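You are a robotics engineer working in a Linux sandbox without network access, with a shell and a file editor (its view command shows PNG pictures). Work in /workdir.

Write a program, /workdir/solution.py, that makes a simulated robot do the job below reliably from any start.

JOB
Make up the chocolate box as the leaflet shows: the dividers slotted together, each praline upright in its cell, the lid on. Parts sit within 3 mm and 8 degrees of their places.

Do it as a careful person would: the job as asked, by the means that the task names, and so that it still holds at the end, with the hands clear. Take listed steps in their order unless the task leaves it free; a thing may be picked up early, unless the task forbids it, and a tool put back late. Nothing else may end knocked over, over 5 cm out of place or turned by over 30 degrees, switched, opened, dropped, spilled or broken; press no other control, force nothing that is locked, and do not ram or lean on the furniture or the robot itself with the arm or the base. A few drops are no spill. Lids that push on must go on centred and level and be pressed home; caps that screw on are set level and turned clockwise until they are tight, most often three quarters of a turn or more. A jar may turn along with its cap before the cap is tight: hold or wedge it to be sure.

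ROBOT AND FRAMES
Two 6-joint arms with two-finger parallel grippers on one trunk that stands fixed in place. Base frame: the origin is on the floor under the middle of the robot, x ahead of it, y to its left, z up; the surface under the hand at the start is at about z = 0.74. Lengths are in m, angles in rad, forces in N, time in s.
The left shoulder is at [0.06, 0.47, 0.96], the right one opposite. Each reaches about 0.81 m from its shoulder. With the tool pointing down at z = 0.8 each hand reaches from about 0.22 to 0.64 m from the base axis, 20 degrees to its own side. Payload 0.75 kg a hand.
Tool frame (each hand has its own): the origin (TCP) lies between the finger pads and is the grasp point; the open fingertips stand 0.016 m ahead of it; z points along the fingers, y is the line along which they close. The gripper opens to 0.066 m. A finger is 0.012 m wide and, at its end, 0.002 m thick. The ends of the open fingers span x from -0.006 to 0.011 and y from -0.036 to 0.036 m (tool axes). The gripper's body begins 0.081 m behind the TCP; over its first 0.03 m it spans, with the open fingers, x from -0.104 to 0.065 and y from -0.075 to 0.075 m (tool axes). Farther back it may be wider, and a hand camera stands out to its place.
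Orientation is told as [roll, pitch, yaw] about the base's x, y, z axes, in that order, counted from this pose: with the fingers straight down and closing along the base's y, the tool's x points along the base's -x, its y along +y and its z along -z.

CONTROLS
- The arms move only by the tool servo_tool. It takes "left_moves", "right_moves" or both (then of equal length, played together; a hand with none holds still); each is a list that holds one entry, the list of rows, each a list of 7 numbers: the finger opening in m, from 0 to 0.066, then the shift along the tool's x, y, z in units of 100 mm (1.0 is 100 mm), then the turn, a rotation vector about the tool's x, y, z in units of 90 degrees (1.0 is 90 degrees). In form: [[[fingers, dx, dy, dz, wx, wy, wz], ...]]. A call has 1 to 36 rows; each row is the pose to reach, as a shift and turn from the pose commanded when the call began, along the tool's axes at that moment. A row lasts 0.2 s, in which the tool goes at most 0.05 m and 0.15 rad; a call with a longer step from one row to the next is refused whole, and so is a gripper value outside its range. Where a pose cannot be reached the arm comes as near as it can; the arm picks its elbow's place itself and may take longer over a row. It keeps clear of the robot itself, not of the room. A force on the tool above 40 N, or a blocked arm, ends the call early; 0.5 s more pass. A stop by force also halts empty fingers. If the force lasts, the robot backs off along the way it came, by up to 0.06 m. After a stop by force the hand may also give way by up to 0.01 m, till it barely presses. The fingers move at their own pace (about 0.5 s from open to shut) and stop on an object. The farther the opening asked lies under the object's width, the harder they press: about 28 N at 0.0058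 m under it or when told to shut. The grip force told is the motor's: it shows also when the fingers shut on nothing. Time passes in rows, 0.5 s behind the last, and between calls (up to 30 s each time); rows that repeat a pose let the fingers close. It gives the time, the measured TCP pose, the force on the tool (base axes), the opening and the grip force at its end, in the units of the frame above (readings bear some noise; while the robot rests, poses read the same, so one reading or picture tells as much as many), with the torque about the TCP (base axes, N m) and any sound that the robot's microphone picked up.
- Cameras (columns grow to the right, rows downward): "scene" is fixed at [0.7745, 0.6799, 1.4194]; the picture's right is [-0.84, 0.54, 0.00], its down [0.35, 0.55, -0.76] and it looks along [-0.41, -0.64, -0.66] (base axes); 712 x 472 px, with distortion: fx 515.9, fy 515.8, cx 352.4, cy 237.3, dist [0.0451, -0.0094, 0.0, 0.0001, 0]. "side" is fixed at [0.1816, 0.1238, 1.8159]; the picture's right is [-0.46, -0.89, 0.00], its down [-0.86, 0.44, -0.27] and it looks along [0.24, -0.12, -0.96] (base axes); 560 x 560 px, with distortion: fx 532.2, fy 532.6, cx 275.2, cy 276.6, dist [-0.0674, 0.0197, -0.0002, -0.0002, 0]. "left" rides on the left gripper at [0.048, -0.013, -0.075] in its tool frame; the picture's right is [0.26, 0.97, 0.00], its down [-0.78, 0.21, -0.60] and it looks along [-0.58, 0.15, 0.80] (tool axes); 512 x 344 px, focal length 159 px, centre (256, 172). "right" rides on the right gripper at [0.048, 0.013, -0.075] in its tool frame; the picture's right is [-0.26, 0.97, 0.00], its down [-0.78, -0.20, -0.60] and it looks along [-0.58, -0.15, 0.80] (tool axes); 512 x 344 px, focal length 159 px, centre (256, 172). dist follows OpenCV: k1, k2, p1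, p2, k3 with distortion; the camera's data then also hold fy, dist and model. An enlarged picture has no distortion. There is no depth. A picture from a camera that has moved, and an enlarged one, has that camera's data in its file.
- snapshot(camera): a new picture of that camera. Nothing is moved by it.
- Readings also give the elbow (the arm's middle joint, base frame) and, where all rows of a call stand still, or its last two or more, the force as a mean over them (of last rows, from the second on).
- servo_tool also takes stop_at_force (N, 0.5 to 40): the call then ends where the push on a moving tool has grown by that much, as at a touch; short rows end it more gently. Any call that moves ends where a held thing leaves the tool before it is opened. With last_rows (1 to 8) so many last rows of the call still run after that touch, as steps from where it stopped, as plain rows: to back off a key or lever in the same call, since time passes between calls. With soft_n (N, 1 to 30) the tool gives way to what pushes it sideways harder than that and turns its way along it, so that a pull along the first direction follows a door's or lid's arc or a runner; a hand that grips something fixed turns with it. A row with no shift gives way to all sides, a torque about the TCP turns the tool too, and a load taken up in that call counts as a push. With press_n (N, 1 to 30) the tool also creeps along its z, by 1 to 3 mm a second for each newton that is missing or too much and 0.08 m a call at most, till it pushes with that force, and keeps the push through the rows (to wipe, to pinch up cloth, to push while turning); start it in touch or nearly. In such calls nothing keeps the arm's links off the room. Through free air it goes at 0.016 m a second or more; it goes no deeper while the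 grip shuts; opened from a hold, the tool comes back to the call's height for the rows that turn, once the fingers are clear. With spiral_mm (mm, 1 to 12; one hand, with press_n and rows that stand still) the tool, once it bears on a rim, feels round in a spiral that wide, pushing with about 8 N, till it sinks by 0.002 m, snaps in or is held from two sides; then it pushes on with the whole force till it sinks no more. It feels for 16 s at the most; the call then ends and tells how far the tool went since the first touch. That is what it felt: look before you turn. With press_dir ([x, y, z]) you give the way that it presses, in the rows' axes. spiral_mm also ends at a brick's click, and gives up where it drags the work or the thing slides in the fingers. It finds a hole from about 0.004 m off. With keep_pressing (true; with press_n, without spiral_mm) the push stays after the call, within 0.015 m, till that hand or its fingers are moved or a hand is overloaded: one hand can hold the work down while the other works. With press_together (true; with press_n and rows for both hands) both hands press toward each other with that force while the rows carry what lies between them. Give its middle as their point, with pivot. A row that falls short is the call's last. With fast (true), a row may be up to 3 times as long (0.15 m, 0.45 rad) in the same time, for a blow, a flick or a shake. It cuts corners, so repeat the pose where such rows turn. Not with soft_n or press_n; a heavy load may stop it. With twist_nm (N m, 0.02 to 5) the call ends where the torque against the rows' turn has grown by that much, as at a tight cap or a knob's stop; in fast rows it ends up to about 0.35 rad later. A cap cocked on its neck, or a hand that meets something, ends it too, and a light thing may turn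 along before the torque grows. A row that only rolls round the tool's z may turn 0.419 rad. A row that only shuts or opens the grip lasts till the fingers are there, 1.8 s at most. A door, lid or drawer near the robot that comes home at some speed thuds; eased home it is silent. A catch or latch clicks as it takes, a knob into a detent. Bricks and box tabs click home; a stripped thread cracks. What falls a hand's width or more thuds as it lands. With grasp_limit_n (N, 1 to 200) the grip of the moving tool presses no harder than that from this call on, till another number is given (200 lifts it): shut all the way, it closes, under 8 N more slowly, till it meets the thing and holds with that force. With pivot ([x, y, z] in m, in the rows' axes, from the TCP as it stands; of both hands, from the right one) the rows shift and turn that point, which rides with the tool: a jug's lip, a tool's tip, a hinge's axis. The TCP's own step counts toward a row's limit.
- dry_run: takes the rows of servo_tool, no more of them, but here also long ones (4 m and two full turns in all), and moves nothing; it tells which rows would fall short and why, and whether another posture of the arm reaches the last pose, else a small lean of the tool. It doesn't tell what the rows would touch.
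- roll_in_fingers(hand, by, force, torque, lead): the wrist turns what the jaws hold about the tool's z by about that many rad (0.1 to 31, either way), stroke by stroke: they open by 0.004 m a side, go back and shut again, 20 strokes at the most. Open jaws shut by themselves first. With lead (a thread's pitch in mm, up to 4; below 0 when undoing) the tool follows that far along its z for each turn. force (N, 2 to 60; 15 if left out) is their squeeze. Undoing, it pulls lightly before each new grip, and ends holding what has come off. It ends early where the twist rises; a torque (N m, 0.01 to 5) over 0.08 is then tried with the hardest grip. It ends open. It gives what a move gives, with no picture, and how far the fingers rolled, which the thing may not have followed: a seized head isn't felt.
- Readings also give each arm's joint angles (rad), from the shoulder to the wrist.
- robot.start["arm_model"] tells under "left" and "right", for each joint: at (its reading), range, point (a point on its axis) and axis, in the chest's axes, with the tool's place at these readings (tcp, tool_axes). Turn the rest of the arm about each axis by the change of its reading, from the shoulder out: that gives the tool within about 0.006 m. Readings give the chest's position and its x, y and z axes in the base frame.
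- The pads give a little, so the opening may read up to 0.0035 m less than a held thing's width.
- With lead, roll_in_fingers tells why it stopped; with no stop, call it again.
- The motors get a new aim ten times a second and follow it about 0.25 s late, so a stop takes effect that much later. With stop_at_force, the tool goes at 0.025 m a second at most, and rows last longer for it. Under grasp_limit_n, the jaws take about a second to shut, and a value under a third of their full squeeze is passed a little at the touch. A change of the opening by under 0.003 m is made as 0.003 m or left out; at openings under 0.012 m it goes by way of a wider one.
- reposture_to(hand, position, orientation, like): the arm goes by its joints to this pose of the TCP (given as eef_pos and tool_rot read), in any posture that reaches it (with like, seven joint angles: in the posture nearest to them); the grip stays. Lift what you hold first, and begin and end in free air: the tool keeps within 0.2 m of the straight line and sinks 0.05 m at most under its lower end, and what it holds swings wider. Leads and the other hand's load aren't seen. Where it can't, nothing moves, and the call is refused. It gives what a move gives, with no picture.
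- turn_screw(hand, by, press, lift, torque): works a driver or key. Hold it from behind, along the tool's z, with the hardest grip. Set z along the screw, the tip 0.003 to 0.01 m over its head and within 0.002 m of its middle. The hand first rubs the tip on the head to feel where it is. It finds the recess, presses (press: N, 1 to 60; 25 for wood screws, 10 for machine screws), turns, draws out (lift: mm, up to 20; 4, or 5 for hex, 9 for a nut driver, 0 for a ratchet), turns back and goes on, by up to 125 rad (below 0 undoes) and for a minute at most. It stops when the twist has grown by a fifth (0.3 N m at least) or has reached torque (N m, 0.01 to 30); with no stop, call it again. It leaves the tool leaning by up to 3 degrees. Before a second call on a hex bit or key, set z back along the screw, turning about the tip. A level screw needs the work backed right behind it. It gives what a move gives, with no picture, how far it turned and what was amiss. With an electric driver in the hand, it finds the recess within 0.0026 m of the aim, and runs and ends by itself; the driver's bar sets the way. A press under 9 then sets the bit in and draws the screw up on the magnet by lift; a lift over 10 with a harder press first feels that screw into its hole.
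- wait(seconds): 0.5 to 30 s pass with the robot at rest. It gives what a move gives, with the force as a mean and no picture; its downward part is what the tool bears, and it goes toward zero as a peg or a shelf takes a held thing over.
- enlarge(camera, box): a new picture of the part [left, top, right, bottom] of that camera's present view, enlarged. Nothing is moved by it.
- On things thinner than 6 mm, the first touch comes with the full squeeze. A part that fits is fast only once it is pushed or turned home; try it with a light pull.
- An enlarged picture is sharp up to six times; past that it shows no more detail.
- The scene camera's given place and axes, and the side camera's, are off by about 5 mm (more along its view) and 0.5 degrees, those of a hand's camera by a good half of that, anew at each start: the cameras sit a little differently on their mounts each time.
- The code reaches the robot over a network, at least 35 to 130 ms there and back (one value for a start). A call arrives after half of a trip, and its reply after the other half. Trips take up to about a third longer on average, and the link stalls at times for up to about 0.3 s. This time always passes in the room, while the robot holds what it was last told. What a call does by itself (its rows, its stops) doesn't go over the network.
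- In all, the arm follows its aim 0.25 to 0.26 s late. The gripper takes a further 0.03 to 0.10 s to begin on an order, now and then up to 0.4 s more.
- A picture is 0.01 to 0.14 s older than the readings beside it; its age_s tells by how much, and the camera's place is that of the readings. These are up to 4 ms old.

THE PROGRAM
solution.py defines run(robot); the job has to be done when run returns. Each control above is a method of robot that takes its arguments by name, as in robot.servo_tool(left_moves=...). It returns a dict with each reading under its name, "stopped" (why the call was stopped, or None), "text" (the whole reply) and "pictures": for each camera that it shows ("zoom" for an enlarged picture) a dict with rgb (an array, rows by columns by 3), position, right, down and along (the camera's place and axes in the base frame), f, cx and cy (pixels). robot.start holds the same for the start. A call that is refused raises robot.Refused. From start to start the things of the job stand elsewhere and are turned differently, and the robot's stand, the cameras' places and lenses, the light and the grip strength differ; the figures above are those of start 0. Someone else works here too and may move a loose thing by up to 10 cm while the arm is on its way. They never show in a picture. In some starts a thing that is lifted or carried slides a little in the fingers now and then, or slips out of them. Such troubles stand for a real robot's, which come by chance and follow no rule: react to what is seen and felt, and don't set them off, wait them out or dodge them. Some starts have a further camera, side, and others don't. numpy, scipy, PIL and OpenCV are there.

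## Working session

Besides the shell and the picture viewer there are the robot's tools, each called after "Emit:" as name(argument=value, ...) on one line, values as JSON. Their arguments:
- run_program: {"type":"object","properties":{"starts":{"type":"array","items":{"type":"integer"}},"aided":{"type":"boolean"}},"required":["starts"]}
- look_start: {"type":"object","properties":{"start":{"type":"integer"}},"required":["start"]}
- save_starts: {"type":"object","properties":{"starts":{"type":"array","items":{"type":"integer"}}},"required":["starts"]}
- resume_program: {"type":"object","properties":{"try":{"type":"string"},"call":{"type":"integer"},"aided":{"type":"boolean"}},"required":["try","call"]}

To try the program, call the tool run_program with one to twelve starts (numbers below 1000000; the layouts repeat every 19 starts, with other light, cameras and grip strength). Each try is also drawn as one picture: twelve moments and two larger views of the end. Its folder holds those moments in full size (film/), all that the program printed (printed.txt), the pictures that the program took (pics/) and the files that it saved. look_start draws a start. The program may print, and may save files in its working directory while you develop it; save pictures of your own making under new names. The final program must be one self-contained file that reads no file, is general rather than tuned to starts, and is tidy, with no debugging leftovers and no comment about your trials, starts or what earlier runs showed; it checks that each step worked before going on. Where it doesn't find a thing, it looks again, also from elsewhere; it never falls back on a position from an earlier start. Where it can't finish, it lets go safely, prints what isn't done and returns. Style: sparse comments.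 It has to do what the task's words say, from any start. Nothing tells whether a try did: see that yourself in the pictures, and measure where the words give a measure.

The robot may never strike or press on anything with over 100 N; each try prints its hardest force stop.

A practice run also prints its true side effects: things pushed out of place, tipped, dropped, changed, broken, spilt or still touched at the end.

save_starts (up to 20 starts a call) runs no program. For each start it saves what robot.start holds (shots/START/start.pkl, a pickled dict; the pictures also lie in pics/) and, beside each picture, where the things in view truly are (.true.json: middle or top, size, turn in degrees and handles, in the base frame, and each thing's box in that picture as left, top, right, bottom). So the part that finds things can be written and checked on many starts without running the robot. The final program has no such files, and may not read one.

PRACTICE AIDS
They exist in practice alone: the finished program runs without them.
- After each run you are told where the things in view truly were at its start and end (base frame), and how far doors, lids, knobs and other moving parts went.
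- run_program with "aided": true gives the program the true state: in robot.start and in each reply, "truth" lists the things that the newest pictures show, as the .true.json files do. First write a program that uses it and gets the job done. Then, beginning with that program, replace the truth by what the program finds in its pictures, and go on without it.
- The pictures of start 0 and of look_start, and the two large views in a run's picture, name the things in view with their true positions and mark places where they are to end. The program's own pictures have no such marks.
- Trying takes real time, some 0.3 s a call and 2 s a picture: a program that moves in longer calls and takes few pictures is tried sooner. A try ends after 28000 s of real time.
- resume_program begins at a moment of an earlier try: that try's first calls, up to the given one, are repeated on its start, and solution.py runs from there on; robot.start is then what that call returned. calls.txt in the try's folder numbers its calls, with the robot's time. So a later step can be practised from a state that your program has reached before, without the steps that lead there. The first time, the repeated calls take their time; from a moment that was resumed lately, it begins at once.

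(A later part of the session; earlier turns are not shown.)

View /workdir/v/a.png

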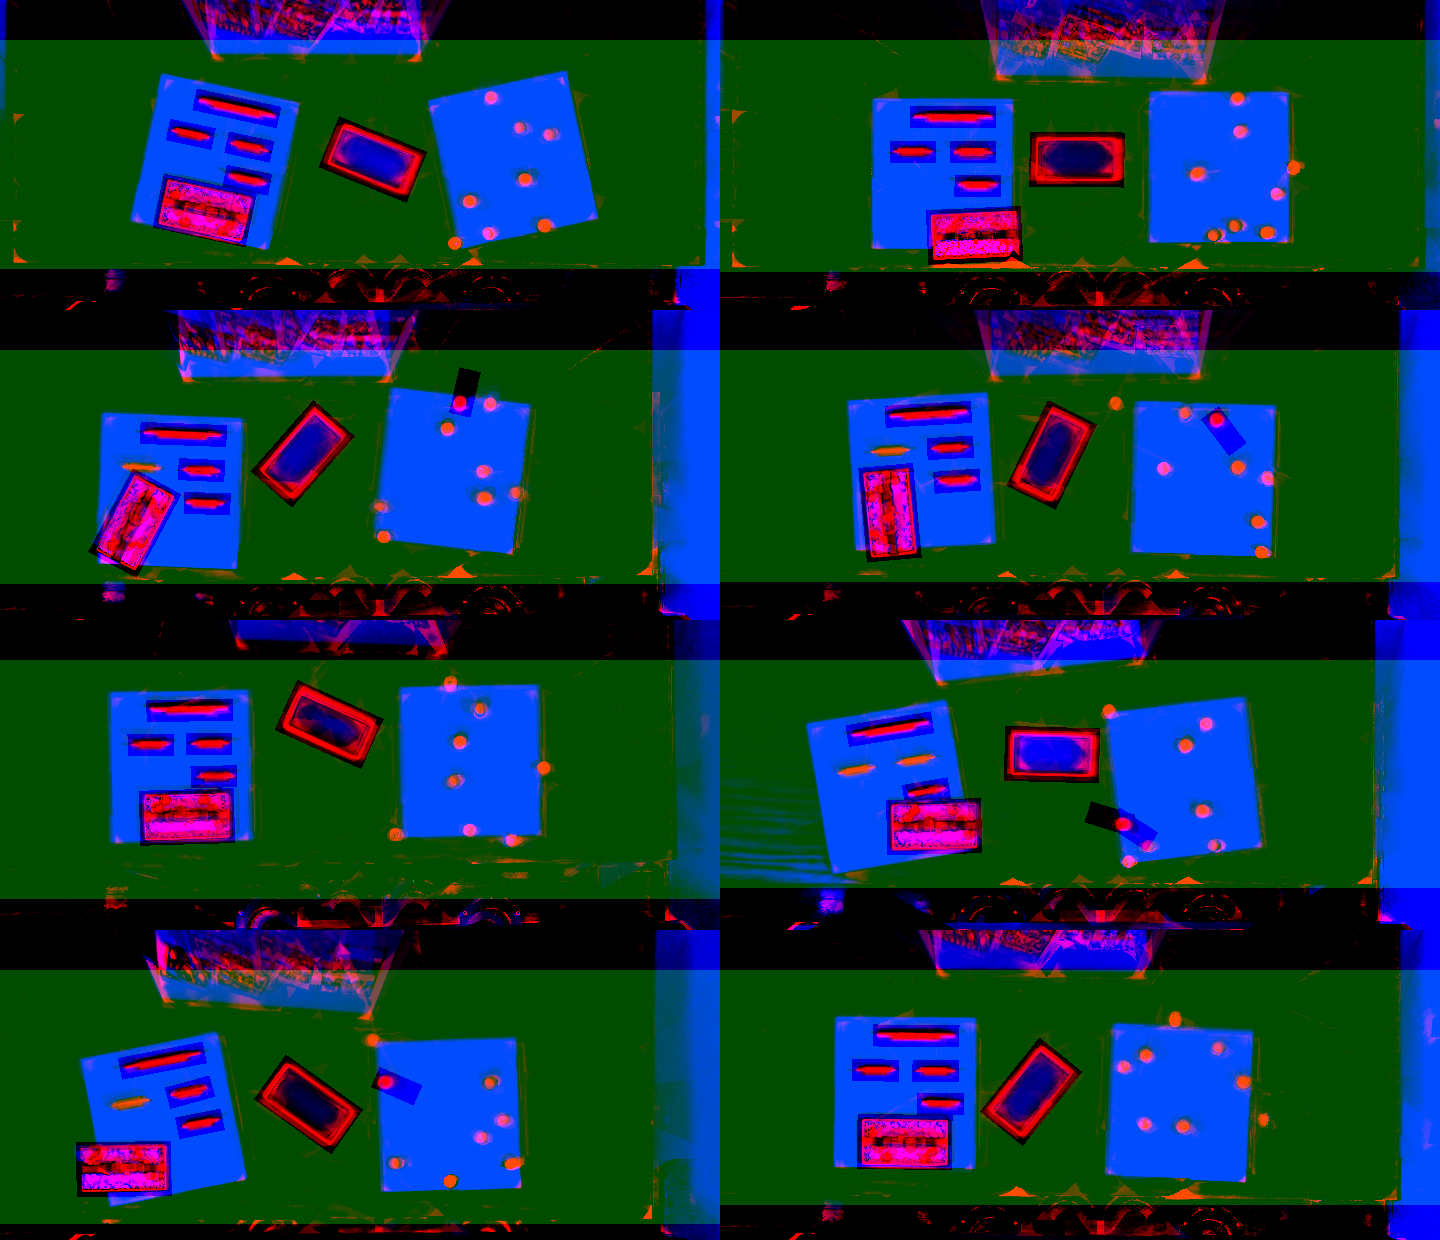

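```bash
cd /workdir && ls && wc -l src/*.py dev/*.py && cat src/10_geom.py src/20_vision.py
```

```text
build.py
dev
pics
runs
shots
solution.py
src
start0
truth.py
v
   84 src/10_geom.py
  198 src/20_vision.py
   59 src/30_shapes.py
  185 src/40_arm.py
  121 src/50_find.py
  174 src/60_cell.py
  205 dev/b.py
   26 dev/base0.py
   29 dev/dbg.py
    8 dev/hdr.py
   29 dev/kin0.py
  205 dev/m0.py
    9 dev/mont.py
   16 dev/t1.py
   26 dev/t2.py
   22 dev/t3.py
   22 dev/t4.py
   18 dev/t5.py
   29 dev/t6.py
   19 dev/t7.py
   19 dev/t8.py
   16 dev/u1.py
   19 dev/u2.py
   12 dev/u3.py
   22 dev/u4.py
   12 dev/u5.py
    8 dev/u6.py
   24 dev/u7.py
  120 dev/vis0.py
   30 dev/x1.py
 1766 total
"""Makes up the chocolate box: dividers, pralines, lid."""
import cv2
import numpy as np
from scipy.optimize import least_squares
from scipy.spatial import ConvexHull
from scipy.spatial.transform import Rotation

MM = 1e-3
DEG = np.pi / 180
UP = np.array([0.0, 0.0, 1.0])


class Trouble(Exception):
    """A step did not work out."""


# ---------------------------------------------------------------- geometry

def turn(vector):
    return cv2.Rodrigues(np.array(vector, float))[0]


def turn_of(R):
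    return Rotation.from_matrix(R).as_rotvec()


def about_z(angle):
    return turn([0, 0, angle])


def wrap(angle, period=2 * np.pi):
    return (angle + period / 2) % period - period / 2


def norm(v):
    return float(np.linalg.norm(v))


def heading(v):
    return float(np.arctan2(v[1], v[0]))


def pointing_down(yaw, lean=0.0):
    """Tool axes that face along yaw, with the fingers leaning forward by lean."""
    return about_z(yaw) @ turn([0, -lean, 0]) @ np.diag([-1.0, 1.0, -1.0])


class Pose:
    def __init__(self, p=(0, 0, 0), R=np.eye(3)):
        self.p, self.R = np.array(p, float), np.array(R, float)

    def __matmul__(self, other):
        if isinstance(other, Pose):
            return Pose(self.p + self.R @ other.p, self.R @ other.R)
        return np.asarray(other, float) @ self.R.T + self.p

    def __add__(self, shift):
        return Pose(self.p + shift, self.R)

    @property
    def inv(self):
        return Pose(-self.R.T @ self.p, self.R.T)

    @property
    def yaw(self):
        return heading(self.R[:, 0])

    @property
    def tilt(self):
        return float(np.arccos(np.clip(self.R[2, 2], -1, 1)))

    @property
    def vector(self):
        return np.r_[self.p, turn_of(self.R)]


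def moved(vector):
    return Pose(vector[:3], turn(vector[3:]))


def flat(x, y, z, yaw):
    return Pose([x, y, z], about_z(yaw))


# ---------------------------------------------------------------- pictures and model fitting

RED, GOLD, BLUE, WHITE, DARK, SHINE, MAT, OTHER = range(1, 9)


def ramp(x, low, high):
    return np.clip((x - low) / (high - low), 0, 1)


def likeness(rgb, stuff):
    """Grows the more a colour looks like this stuff; only differences count for SHINE, WHITE and DARK."""
    log = np.log(rgb + 12.0)
    red, yellow = log[..., 0] - log[..., 1], log[..., 1] - log[..., 2]
    if stuff == RED:
        return ramp(red, 0.35, 0.8)
    if stuff == GOLD:
        return ramp(yellow, 0.3, 0.6) * ramp(red, 0.85, 0.6)
    if stuff == SHINE:
        return likeness(rgb, GOLD) + 1.5 * log[..., 1]
    if stuff == BLUE:
        return ramp(yellow, -0.15, -0.45)
    if stuff == MAT:
        return ramp(red + 0.5 * yellow, 0.14, 0.02) * ramp(rgb.max(-1), 45, 70)
    if stuff == WHITE:
        return 1.5 * log.min(-1)
    return -1.2 * log.max(-1)


class View:
    def __init__(self, picture):
        self.rgb = picture["rgb"].astype(np.float32)
        axes = np.array([picture["right"], picture["down"], picture["along"]]).T
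        self.pose = Pose(picture["position"], Rotation.from_matrix(axes).as_matrix())
        self.f = picture["f"]
        self.centre = np.array([picture["cx"], picture["cy"]]) - 0.5
        self.dist = picture.get("dist", (0, 0))
        self.size = np.array(self.rgb.shape[1::-1])
        self.hidden = np.zeros(self.rgb.shape[:2], np.uint8)

    def depth(self, points):
        return (np.asarray(points) - self.pose.p) @ self.pose.R[:, 2]

    def project(self, points):
        q = self.pose.inv @ points
        x = q[..., :2] / np.maximum(q[..., 2:], 2 * MM)
        if self.dist[0]:
            r = np.minimum((x * x).sum(-1, keepdims=True), 1.5)
            x = x * (1 + self.dist[0] * r + self.dist[1] * r * r)
        return x * self.f + self.centre

    def rays(self, pixels):
        x = (np.asarray(pixels) - self.centre) / self.f
        return np.concatenate([x, np.ones_like(x[..., :1])], -1) @ self.pose.R.T

    def colours(self, pixels):
        u = np.asarray(pixels, np.float32)
        return cv2.remap(self.rgb, u[..., 0], u[..., 1], cv2.INTER_LINEAR, borderMode=cv2.BORDER_REPLICATE)

    def shows(self, pixels, margin=2):
        inside = (pixels >= margin).all(-1) & (pixels <= self.size - 1 - margin).all(-1)
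        u = np.clip(np.round(pixels), 0, self.size - 1).astype(int)
        return inside & (self.hidden[u[..., 1], u[..., 0]] == 0)

    def paint(self, mask, points, value=1):
        outline = cv2.convexHull(np.round(np.clip(self.project(points), -2e4, 2e4) * 8).astype(np.int32))
        cv2.fillConvexPoly(mask, outline, value, cv2.LINE_8, 3)


class Part:
    """A convex solid of one stuff, from its corners in mm."""

    def __init__(self, corners, stuff):
        hull = ConvexHull(np.array(corners, float) * MM)
        self.stuff, self.corners = stuff, hull.points[hull.vertices]
        _, first, face = np.unique(hull.equations.round(6) + 0.0, axis=0, return_index=True, return_inverse=True)
        face = face.ravel()
        self.planes = hull.equations[first]
        edges = [(np.delete(hull.simplices[i], k), face[i], face[j])
                 for i, row in enumerate(hull.neighbors) for k, j in enumerate(row) if face[i] < face[j]]
        self.edges = hull.points[np.array([e[0] for e in edges])]
        self.sides = np.array([e[1:] for e in edges])

    def outline(self, eye, step):
        """Points on the edges that bound the solid as seen from eye, and their directions."""
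        front = self.planes[:, :3] @ eye + self.planes[:, 3] > 0
        edges = self.edges[front[self.sides[:, 0]] != front[self.sides[:, 1]]]
        along = edges[:, 1] - edges[:, 0]
        length = np.linalg.norm(along, axis=1)
        count = np.maximum(np.where(length > 1.5 * MM, 2, 1), np.round(length / step)).astype(int)
        which = np.repeat(np.arange(len(edges)), count)
        share = (np.arange(len(which)) - (np.cumsum(count) - count)[which] + 0.5) / count[which]
        return edges[which, 0] + along[which] * share[:, None], (along / length[:, None])[which]

    def hit(self, eye, rays):
        speed = rays @ self.planes[:, :3].T
        t = -(self.planes[:, :3] @ eye + self.planes[:, 3]) / np.where(speed == 0, 1e-12, speed)
        enter, leave = np.where(speed < 0, t, -np.inf).max(1), np.where(speed < 0, np.inf, t).min(1)
        return np.where((enter < leave) & (enter > 0), enter, np.inf)


def cast(bodies, eye, rays):
    depth, stuff = np.full(len(rays), np.inf), np.zeros(len(rays), int)
    for shape, pose in bodies:
        local_eye, local_rays = pose.inv @ eye, rays @ pose.R
        for part in shape:
            t = part.hit(local_eye, local_rays)
            stuff[t < depth] = part.stuff
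            depth = np.minimum(depth, t)
    return depth, stuff


def contour(view, shape, pose, stuff, step, others=()):
    """Visible border of a stuff: model points, pixels, outward normals, depths."""
    found = [part.outline(pose.inv @ view.pose.p, step) for part in shape if stuff != SHINE or part.stuff == SHINE]
    points, along = np.vstack([f[0] for f in found]), np.vstack([f[1] for f in found])
    pixels, depth = view.project(pose @ points), view.depth(pose @ points)
    tangent = view.project(pose @ (points + along * 1e-4)) - pixels
    length = np.linalg.norm(tangent, axis=1)
    keep = (depth > 0.02) & (length * depth > 0.1e-4 * view.f) & view.shows(pixels, 3)
    points, pixels, depth = points[keep], pixels[keep], depth[keep]
    normal = tangent[keep][:, ::-1] * [-1, 1] / length[keep, None]
    aside = normal * (3e-5 * view.f / depth)[:, None]
    bodies = [(shape, pose), *others]
    (t0, s0), (t1, s1) = (cast(bodies, view.pose.p, view.rays(pixels + k * aside)) for k in (-1, 1))
    if stuff == GOLD:
        s0, s1 = np.where(s0 == SHINE, GOLD, s0), np.where(s1 == SHINE, GOLD, s1)
    keep = ((s0 == stuff) != (s1 == stuff)) & (np.minimum(t0, t1) > depth - 1.2 * MM)
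    normal = np.where((s0 == stuff)[:, None], normal, -normal)
    return points[keep], pixels[keep], normal[keep], depth[keep]


def find_edges(view, pixels, normal, stuff, reach):
    """Where, along each normal and within reach pixels, the stuff ends."""
    m = 4
    x = np.arange(-2 * int(reach + 4), 2 * int(reach + 4) + 1) * 0.5
    line = pixels[:, None] + x[None, :, None] * normal[:, None]
    tangent = (normal[:, ::-1] * [-1, 1])[:, None]
    rgb = sum(view.colours(line + k * tangent) for k in (-1, 0, 1)) / 3
    like = likeness(rgb, stuff)

    def at(values, k):
        return values[:, m + 1 + k:len(x) - m - 1 + k]

    drop = np.minimum(np.maximum(at(like, -m), at(like, -2)) - at(like, m), 1)
    slope = np.linalg.norm(at(rgb, 1) - at(rgb, -1), axis=-1)
    score = np.where(drop > 0.3, drop * np.sqrt(slope), 0) * np.exp(-0.5 * (at(x[None], 0) / reach) ** 2)
    best = score.argmax(1) + m + 1
    window = rgb[np.arange(len(rgb))[:, None], best[:, None] + np.arange(-m - 1, m + 2)]
    rise = (window * (window[:, -2] - window[:, 1])[:, None]).sum(-1)
    rise = rise[:, 2:] - rise[:, :-2]
    rise = np.maximum(rise - 0.35 * rise.max(1, keepdims=True), 0)
    offset = x[best] + (rise * np.arange(-m, m + 1) * 0.5).sum(1) / (rise.sum(1) + 1e-6)
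    edge = pixels + offset[:, None] * normal
    return edge, (score.max(1) > 0.8) & view.shows(edge + 2 * normal) & view.shows(edge - 2 * normal)


class Fit:
    """Pose of a shape that best explains its borders in the views.

    sigma: how far (m, rad, in the shape's axes) it may lie from the guess; reach: search widths in mm."""

    def __init__(self, views, shape, guess, stuffs, sigma, reach=(4, 2, 1), step=2 * MM, others=()):
        self.pose, self.share, self.count, self.info = guess, 0.0, 0, np.zeros((6, 6))
        stiff = 1 / np.array(sigma) ** 2
        for width in reach:
            self.marks, expected = [], 0
            for view in views:
                for stuff in stuffs:
                    points, pixels, normal, depth = contour(view, shape, self.pose, stuff, step, others)
                    if len(points):
                        wide = max(2.0, width * MM * view.f / np.median(depth))
                        edge, ok = find_edges(view, pixels, normal, stuff, wide)
                        self.marks.append((view, points[ok], edge[ok], normal[ok]))
                        expected += len(points)
            if sum(len(mark[1]) for mark in self.marks) < 8:
                return
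            for k in range(7):
                slopes, miss, noise = self.misses()
                scale = np.maximum(1.5 * noise, 0.6 * width * MM * 0.7 ** k)
                weight = 0.25 / (noise * (1 + (miss / scale) ** 2)) ** 2
                self.info = slopes.T @ (slopes * weight[:, None])
                pull = slopes.T @ (weight * miss) + stiff * (self.pose.inv @ guess).vector
                self.pose = self.pose @ moved(np.linalg.solve(self.info + np.diag(stiff), pull))
        self.count = int((np.abs(miss) < 3 * noise).sum())
        self.share = self.count / expected

    def misses(self):
        slopes, miss, noise = [], [], []
        for view, points, edge, normal in self.marks:
            q = view.pose.inv @ (self.pose @ points)
            pixel = q[:, 2] / view.f
            out = np.c_[normal, -(normal * q[:, :2]).sum(1) / q[:, 2]] @ view.pose.R.T @ self.pose.R
            slopes.append(np.c_[out, np.cross(points, out)])
            miss.append(((edge - view.project(self.pose @ points)) * normal).sum(1) * pixel)
            noise.append(np.hypot(0.3 * pixel, 0.12 * MM))
        return np.vstack(slopes), np.concatenate(miss), np.concatenate(noise)
```

```bash
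cd /workdir && cat src/30_shapes.py src/40_arm.py
```

```text
# ---------------------------------------------------------------- the things (mm; origin in the middle of the underside)

TABLE = 0.74
BOARD = TABLE + 6 * MM
FLOOR = 4.4 * MM
RIM = 30 * MM
DIVIDER_HEIGHT = 21 * MM
LID_HEIGHT = 14 * MM


def cuboid(xs, ys, zs):
    return [(x, y, z) for x in xs for y in ys for z in zs]


def plate(outline):
    return Part([(x, y, z) for x, z in outline for y in (-1, 1)], GOLD)


def top_edge(x0, x1):
    return Part(cuboid((x0, x1), (-1, 1), (21, 21.02)), SHINE)


def tooth(x0, x1, bevel0, bevel1):
    return [plate([(x0, 10.5), (x0, 18), (x0 + bevel0, 21), (x1 - bevel1, 21), (x1, 18), (x1, 10.5)]),
            top_edge(x0 + bevel0, x1 - bevel1)]


def rails(half):
    return [Part(cuboid((-half, half), (1.4 * s, 9.4 * s), (0, 6)), OTHER) for s in (-1, 1)]


BOX = ([Part(cuboid((-81.5, 81.5), (39 * s, 41.5 * s), (0, 30)), RED) for s in (-1, 1)]
       + [Part(cuboid((79 * s, 81.5 * s), (-39, 39), (0, 30)), RED) for s in (-1, 1)]
       + [Part(cuboid((-79, 79), (-39, 39), (0, 4.4)), OTHER)])
LONG = ([plate([(-78.5, 0), (78.5, 0), (78.5, 10.5), (-78.5, 10.5)])] + tooth(-78.5, -41.35, 0, 1.35)
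        + tooth(-38.65, -1.35, 1.35, 1.35) + tooth(1.35, 38.65, 1.35, 1.35) + tooth(41.35, 78.5, 1.35, 0))
SHORT = ([plate([(-38.5, 10.5), (38.5, 10.5), (38.5, 21), (-38.5, 21)]), top_edge(-38.5, 38.5)]
         + [plate([(38.5 * s, 0), (2.7 * s, 0), (1.35 * s, 3), (1.35 * s, 10.5), (38.5 * s, 10.5)]) for s in (-1, 1)])
LID = ([Part(cuboid((-84, 84), (-44, 44), (0, 14)), RED),
        Part(cuboid((-80.3, 80.3), (-40.3, 40.3), (14, 14.05)), OTHER),
        Part(cuboid((-84.3, 84.3), (-9, 9), (0.2, 14.3)), GOLD)]
       + [Part(cuboid((3 * s,), (-9, 9), (14, 25)) + cuboid((22 * s, 39 * s), (-9, 9), (14, 38)), GOLD) for s in (-1, 1)])


def fingertips(gap):
    return [Part([(x, s * (gap * 500 + y), z) for x, y, z in cuboid((-2.5, 7.6), (0, 1.45), (16,))
                  + [(-11.4, 2.1, -14), (14.8, 2.1, -14), (-11.4, 14.7, -14), (13.5, 14.7, -14)]], DARK) for s in (-1, 1)]


def finger_hulls(gap):
    """Corner lists (m, tool axes) that enclose the fingers."""
    hulls = (cuboid((-3.3, 8.4), (-0.5, 2.2), (16.7,)) + cuboid((-19, 21), (3.5, 26), (-40,)),
             cuboid((-19, 20), (4, 24), (-36,)) + cuboid((-23, 29), (4.5, 27), (-47, -58)) + cuboid((-23, 26), (4.5, 30), (-81,)))
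    return [(np.array(hull) * MM + [0, gap / 2, 0]) * [1, s, 1] for hull in hulls for s in (-1, 1)]


HAND_HULLS = [np.array(cuboid((-104, 70), (-78, 78), (-62, -125))) * MM, np.array(cuboid((-70, 50), (-45, 45), (-125, -240))) * MM]


# ---------------------------------------------------------------- arms

JOINTS = [0, 1, 3, 4, 5, 6]
WIDE = 0.066
WRIST = np.array([0, 0, -0.2])


class Chain:
    """Kinematics of one arm."""

    def __init__(self, start, side):
        model = start["arm_model"][side]
        chest = Pose(start["chest position"], Rotation.from_matrix(np.array(start["chest axes"]).T).as_matrix())
        self.rest, self.limits = np.array(model["at"])[JOINTS], np.array(model["range"])[JOINTS]
        self.points = chest @ np.array(model["point"])[JOINTS]
        axes = np.array(model["axis"])[JOINTS] @ chest.R.T
        self.axes = axes / np.linalg.norm(axes, axis=1, keepdims=True)
        self.tool = chest @ Pose(model["tcp"], Rotation.from_matrix(np.array(model["tool_axes"]).T).as_matrix())
        self.shoulder = self.points[1]

    def frames(self, q):
        frames = [Pose()]
        for axis, point, angle in zip(self.axes, self.points, q - self.rest):
            R = turn(axis * angle)
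            frames.append(frames[-1] @ Pose(point - R @ point, R))
        return frames

    def pose(self, q):
        return self.frames(q)[-1] @ self.tool

    def joints(self, goal, seed=None):
        if seed is None:
            swing, way = heading(goal @ WRIST - self.shoulder), self.axes[0, 2]
            q = np.array([way * swing, 0.5, 1.3, 0, 1.3, wrap(way * (swing + np.pi / 2 - heading(goal.R[:, 1])))])
        else:
            q = np.array(seed)
        for _ in range(40):
            frames = self.frames(q)
            pose = frames[-1] @ self.tool
            miss = np.r_[goal.p - pose.p, turn_of(goal.R @ pose.R.T)]
            if np.abs(miss).max() < 1e-6:
                if seed is None:
                    q[5] = wrap(q[5])
                return q
            axes = np.array([f.R @ axis for f, axis in zip(frames, self.axes)])
            points = np.array([f @ point for f, point in zip(frames, self.points)])
            slopes = np.c_[np.cross(axes, pose.p - points), axes].T
            change = np.linalg.solve(slopes.T @ slopes + 1e-6 * np.eye(6), slopes.T @ miss)
            q += change * min(1, 0.4 / np.abs(change).max())
        return None


class Arm:
    """Moves by true poses: offsets hold the calibration; the aim leads each joint by its sag and friction."""

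    def __init__(self, robot, side):
        self.robot, self.side, self.chain = robot, side, Chain(robot.start, side)
        self.outward = np.sign(self.chain.shoulder[1])
        self.offsets, self.way, self.usual, self.latest = np.zeros((4, 6))
        self.opening = WIDE
        self.read(robot.start)
        self.aim = self.q + self.lead(self.q, self.way)
        self.given_mount = self.mount = self.chain.pose(self.q).inv @ View(robot.start["pictures"][side]).pose
        self.lens = View(robot.start["pictures"][side])

    def read(self, reply):
        R = Rotation.from_euler("xyz", reply[self.side + "_tool_rot"]).as_matrix() @ pointing_down(0)
        self.q = np.array(reply[self.side + "_joint angles"])[JOINTS]
        exact = self.chain.joints(Pose(reply[self.side + "_eef_pos"], R), self.q)
        self.q = self.q if exact is None else exact
        self.gap = reply[self.side + "_finger_gap"]
        self.force = np.array(reply[self.side + "_wrist_force"])
        self.reply = reply

    @property
    def pose(self):
        return self.chain.pose(self.q + self.offsets)

    @property
    def camera(self):
        return self.pose @ self.mount

    def lead(self, q, way):
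        out = norm((self.chain.pose(q) @ WRIST - self.chain.shoulder)[:2]) - 0.4
        sag = np.array([0, -0.75 - 3 * out, -0.4, 0, 0, 0])
        friction = np.array([0.04, 0.75 + 1.5 * out, 0.45, 0.15, 0.25, 0.2])
        return (sag + way * friction) * DEG

    def bearing(self, point):
        return heading(point - self.chain.shoulder)

    def stretch(self, pose):
        return norm(pose @ WRIST - self.chain.shoulder)

    def can(self, pose, most=0.58):
        if self.stretch(pose) > most:
            return False
        q = self.chain.joints(pose)
        return q is not None and bool(((q > self.chain.limits[:, 0] + 0.12) & (q < self.chain.limits[:, 1] - 0.12)).all())

    def hulls(self):
        pose, frames = self.pose, self.chain.frames(self.q + self.offsets)
        cube = np.array(cuboid(*[(-0.045, 0.045)] * 3))
        forearm = np.vstack([frames[3] @ self.chain.points[2] + cube, pose @ WRIST + cube])
        return [pose @ hull for hull in finger_hulls(self.gap) + HAND_HULLS] + [forearm]

    def send(self, aims, **options):
        """Plays joint aims as rows; tells whether the call ran to its end."""
        while aims:
            origin, rows = self.chain.pose(self.aim).inv, []
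            for aim in aims[:36]:
                step = (origin @ self.chain.pose(aim)).vector
                rows.append([float(v) for v in (self.opening, *step[:3] * 10, *step[3:] * 2 / np.pi)])
            self.read(self.robot.servo_tool(**{self.side + "_moves": [rows]}, **options))
            if self.reply["stopped"]:
                log('STOP',self.side,self.reply["stopped"],self.force)  #DBG
                self.way = np.zeros(6)
                self.aim = self.q + self.lead(self.q, self.way)
                return False
            self.aim, aims = aims[:36][-1], aims[36:]
        return True

    def follow(self, path, hold=0, learn=True, **options):
        """Leads the joints along true angles and learns how far they stay behind."""
        aims, aim, at, first_way = [], self.aim, self.q.copy(), self.way
        for q in path:
            q = q - self.offsets
            go = np.abs(q - at) > 0.06 * DEG
            self.way, at = np.where(go, np.sign(q - at), self.way), np.where(go, q, at)
            fresh = (self.way == first_way) * np.exp(-np.abs(q - self.q) / (4 * DEG))
            extra = self.usual + fresh * (self.latest - self.usual)
            last, aim = aim, np.where(go, q + self.lead(q, self.way) + extra, aim)
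            count = self.rows_between(last, aim, 0.048, 0.145)
            aims += [last + (aim - last) * k / count for k in range(1, count + 1)]
        before = self.q
        driven = aim != self.aim  #DBG
        done = self.send(aims + aims[-1:] * hold, **options)
        if done:
            self.latest = self.aim - self.q - self.lead(self.q, self.way)
            LAG.append((self.side,before,self.q.copy(),self.aim.copy(),self.way.copy(),driven,len(aims),q,self.latest))  #DBG
            if learn:
                self.usual = self.usual + 0.25 * (np.abs(self.q - before) > 0.5 * DEG) * (self.latest - self.usual)
        return done

    def rows_between(self, a, b, shift, angle):
        for count in range(1, 200):
            poses = [self.chain.pose(a + (b - a) * k / count) for k in range(count + 1)]
            steps = np.array([(p.inv @ q).vector for p, q in zip(poses, poses[1:])])
            over = max(np.linalg.norm(steps[:, :3], axis=1).max() / shift, np.linalg.norm(steps[:, 3:], axis=1).max() / angle)
            if over <= 1:
                break
        return count

    def line(self, *goals, step=0.02, **options):
        path, q, at = [], self.q + self.offsets, self.pose
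        for goal in goals:
            spin = turn_of(goal.R @ at.R.T)
            count = int(max(norm(goal.p - at.p) / step, norm(spin) / min(0.12, 12 * step))) + 1
            for k in np.arange(1, count + 1) / count:
                q = self.chain.joints(Pose(at.p + (goal.p - at.p) * k, turn(spin * k) @ at.R), q)
                if q is None:
                    raise Trouble("a place is out of reach")
                path.append(q)
            at = goal
        return self.follow(path, **options)

    def settle(self, goal, within=0.7 * MM, tries=3):
        for _ in range(tries):
            miss = (goal.inv @ self.pose).vector
            if norm(miss[:3]) < within and norm(miss[3:]) < 8 * within:
                break
            self.line(goal, step=0.01)

    def swing(self, goal, step=0.035, **options):
        a, b = self.q + self.offsets, self.chain.joints(goal)
        if b is None:
            raise Trouble("a place is out of reach")
        count = self.rows_between(a, b, step, 4 * step)
        return self.follow([a + (b - a) * k / count for k in range(1, count + 1)], **options)

    def grip(self, opening, **options):
        self.opening = opening
        self.send([self.aim], **options)
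```

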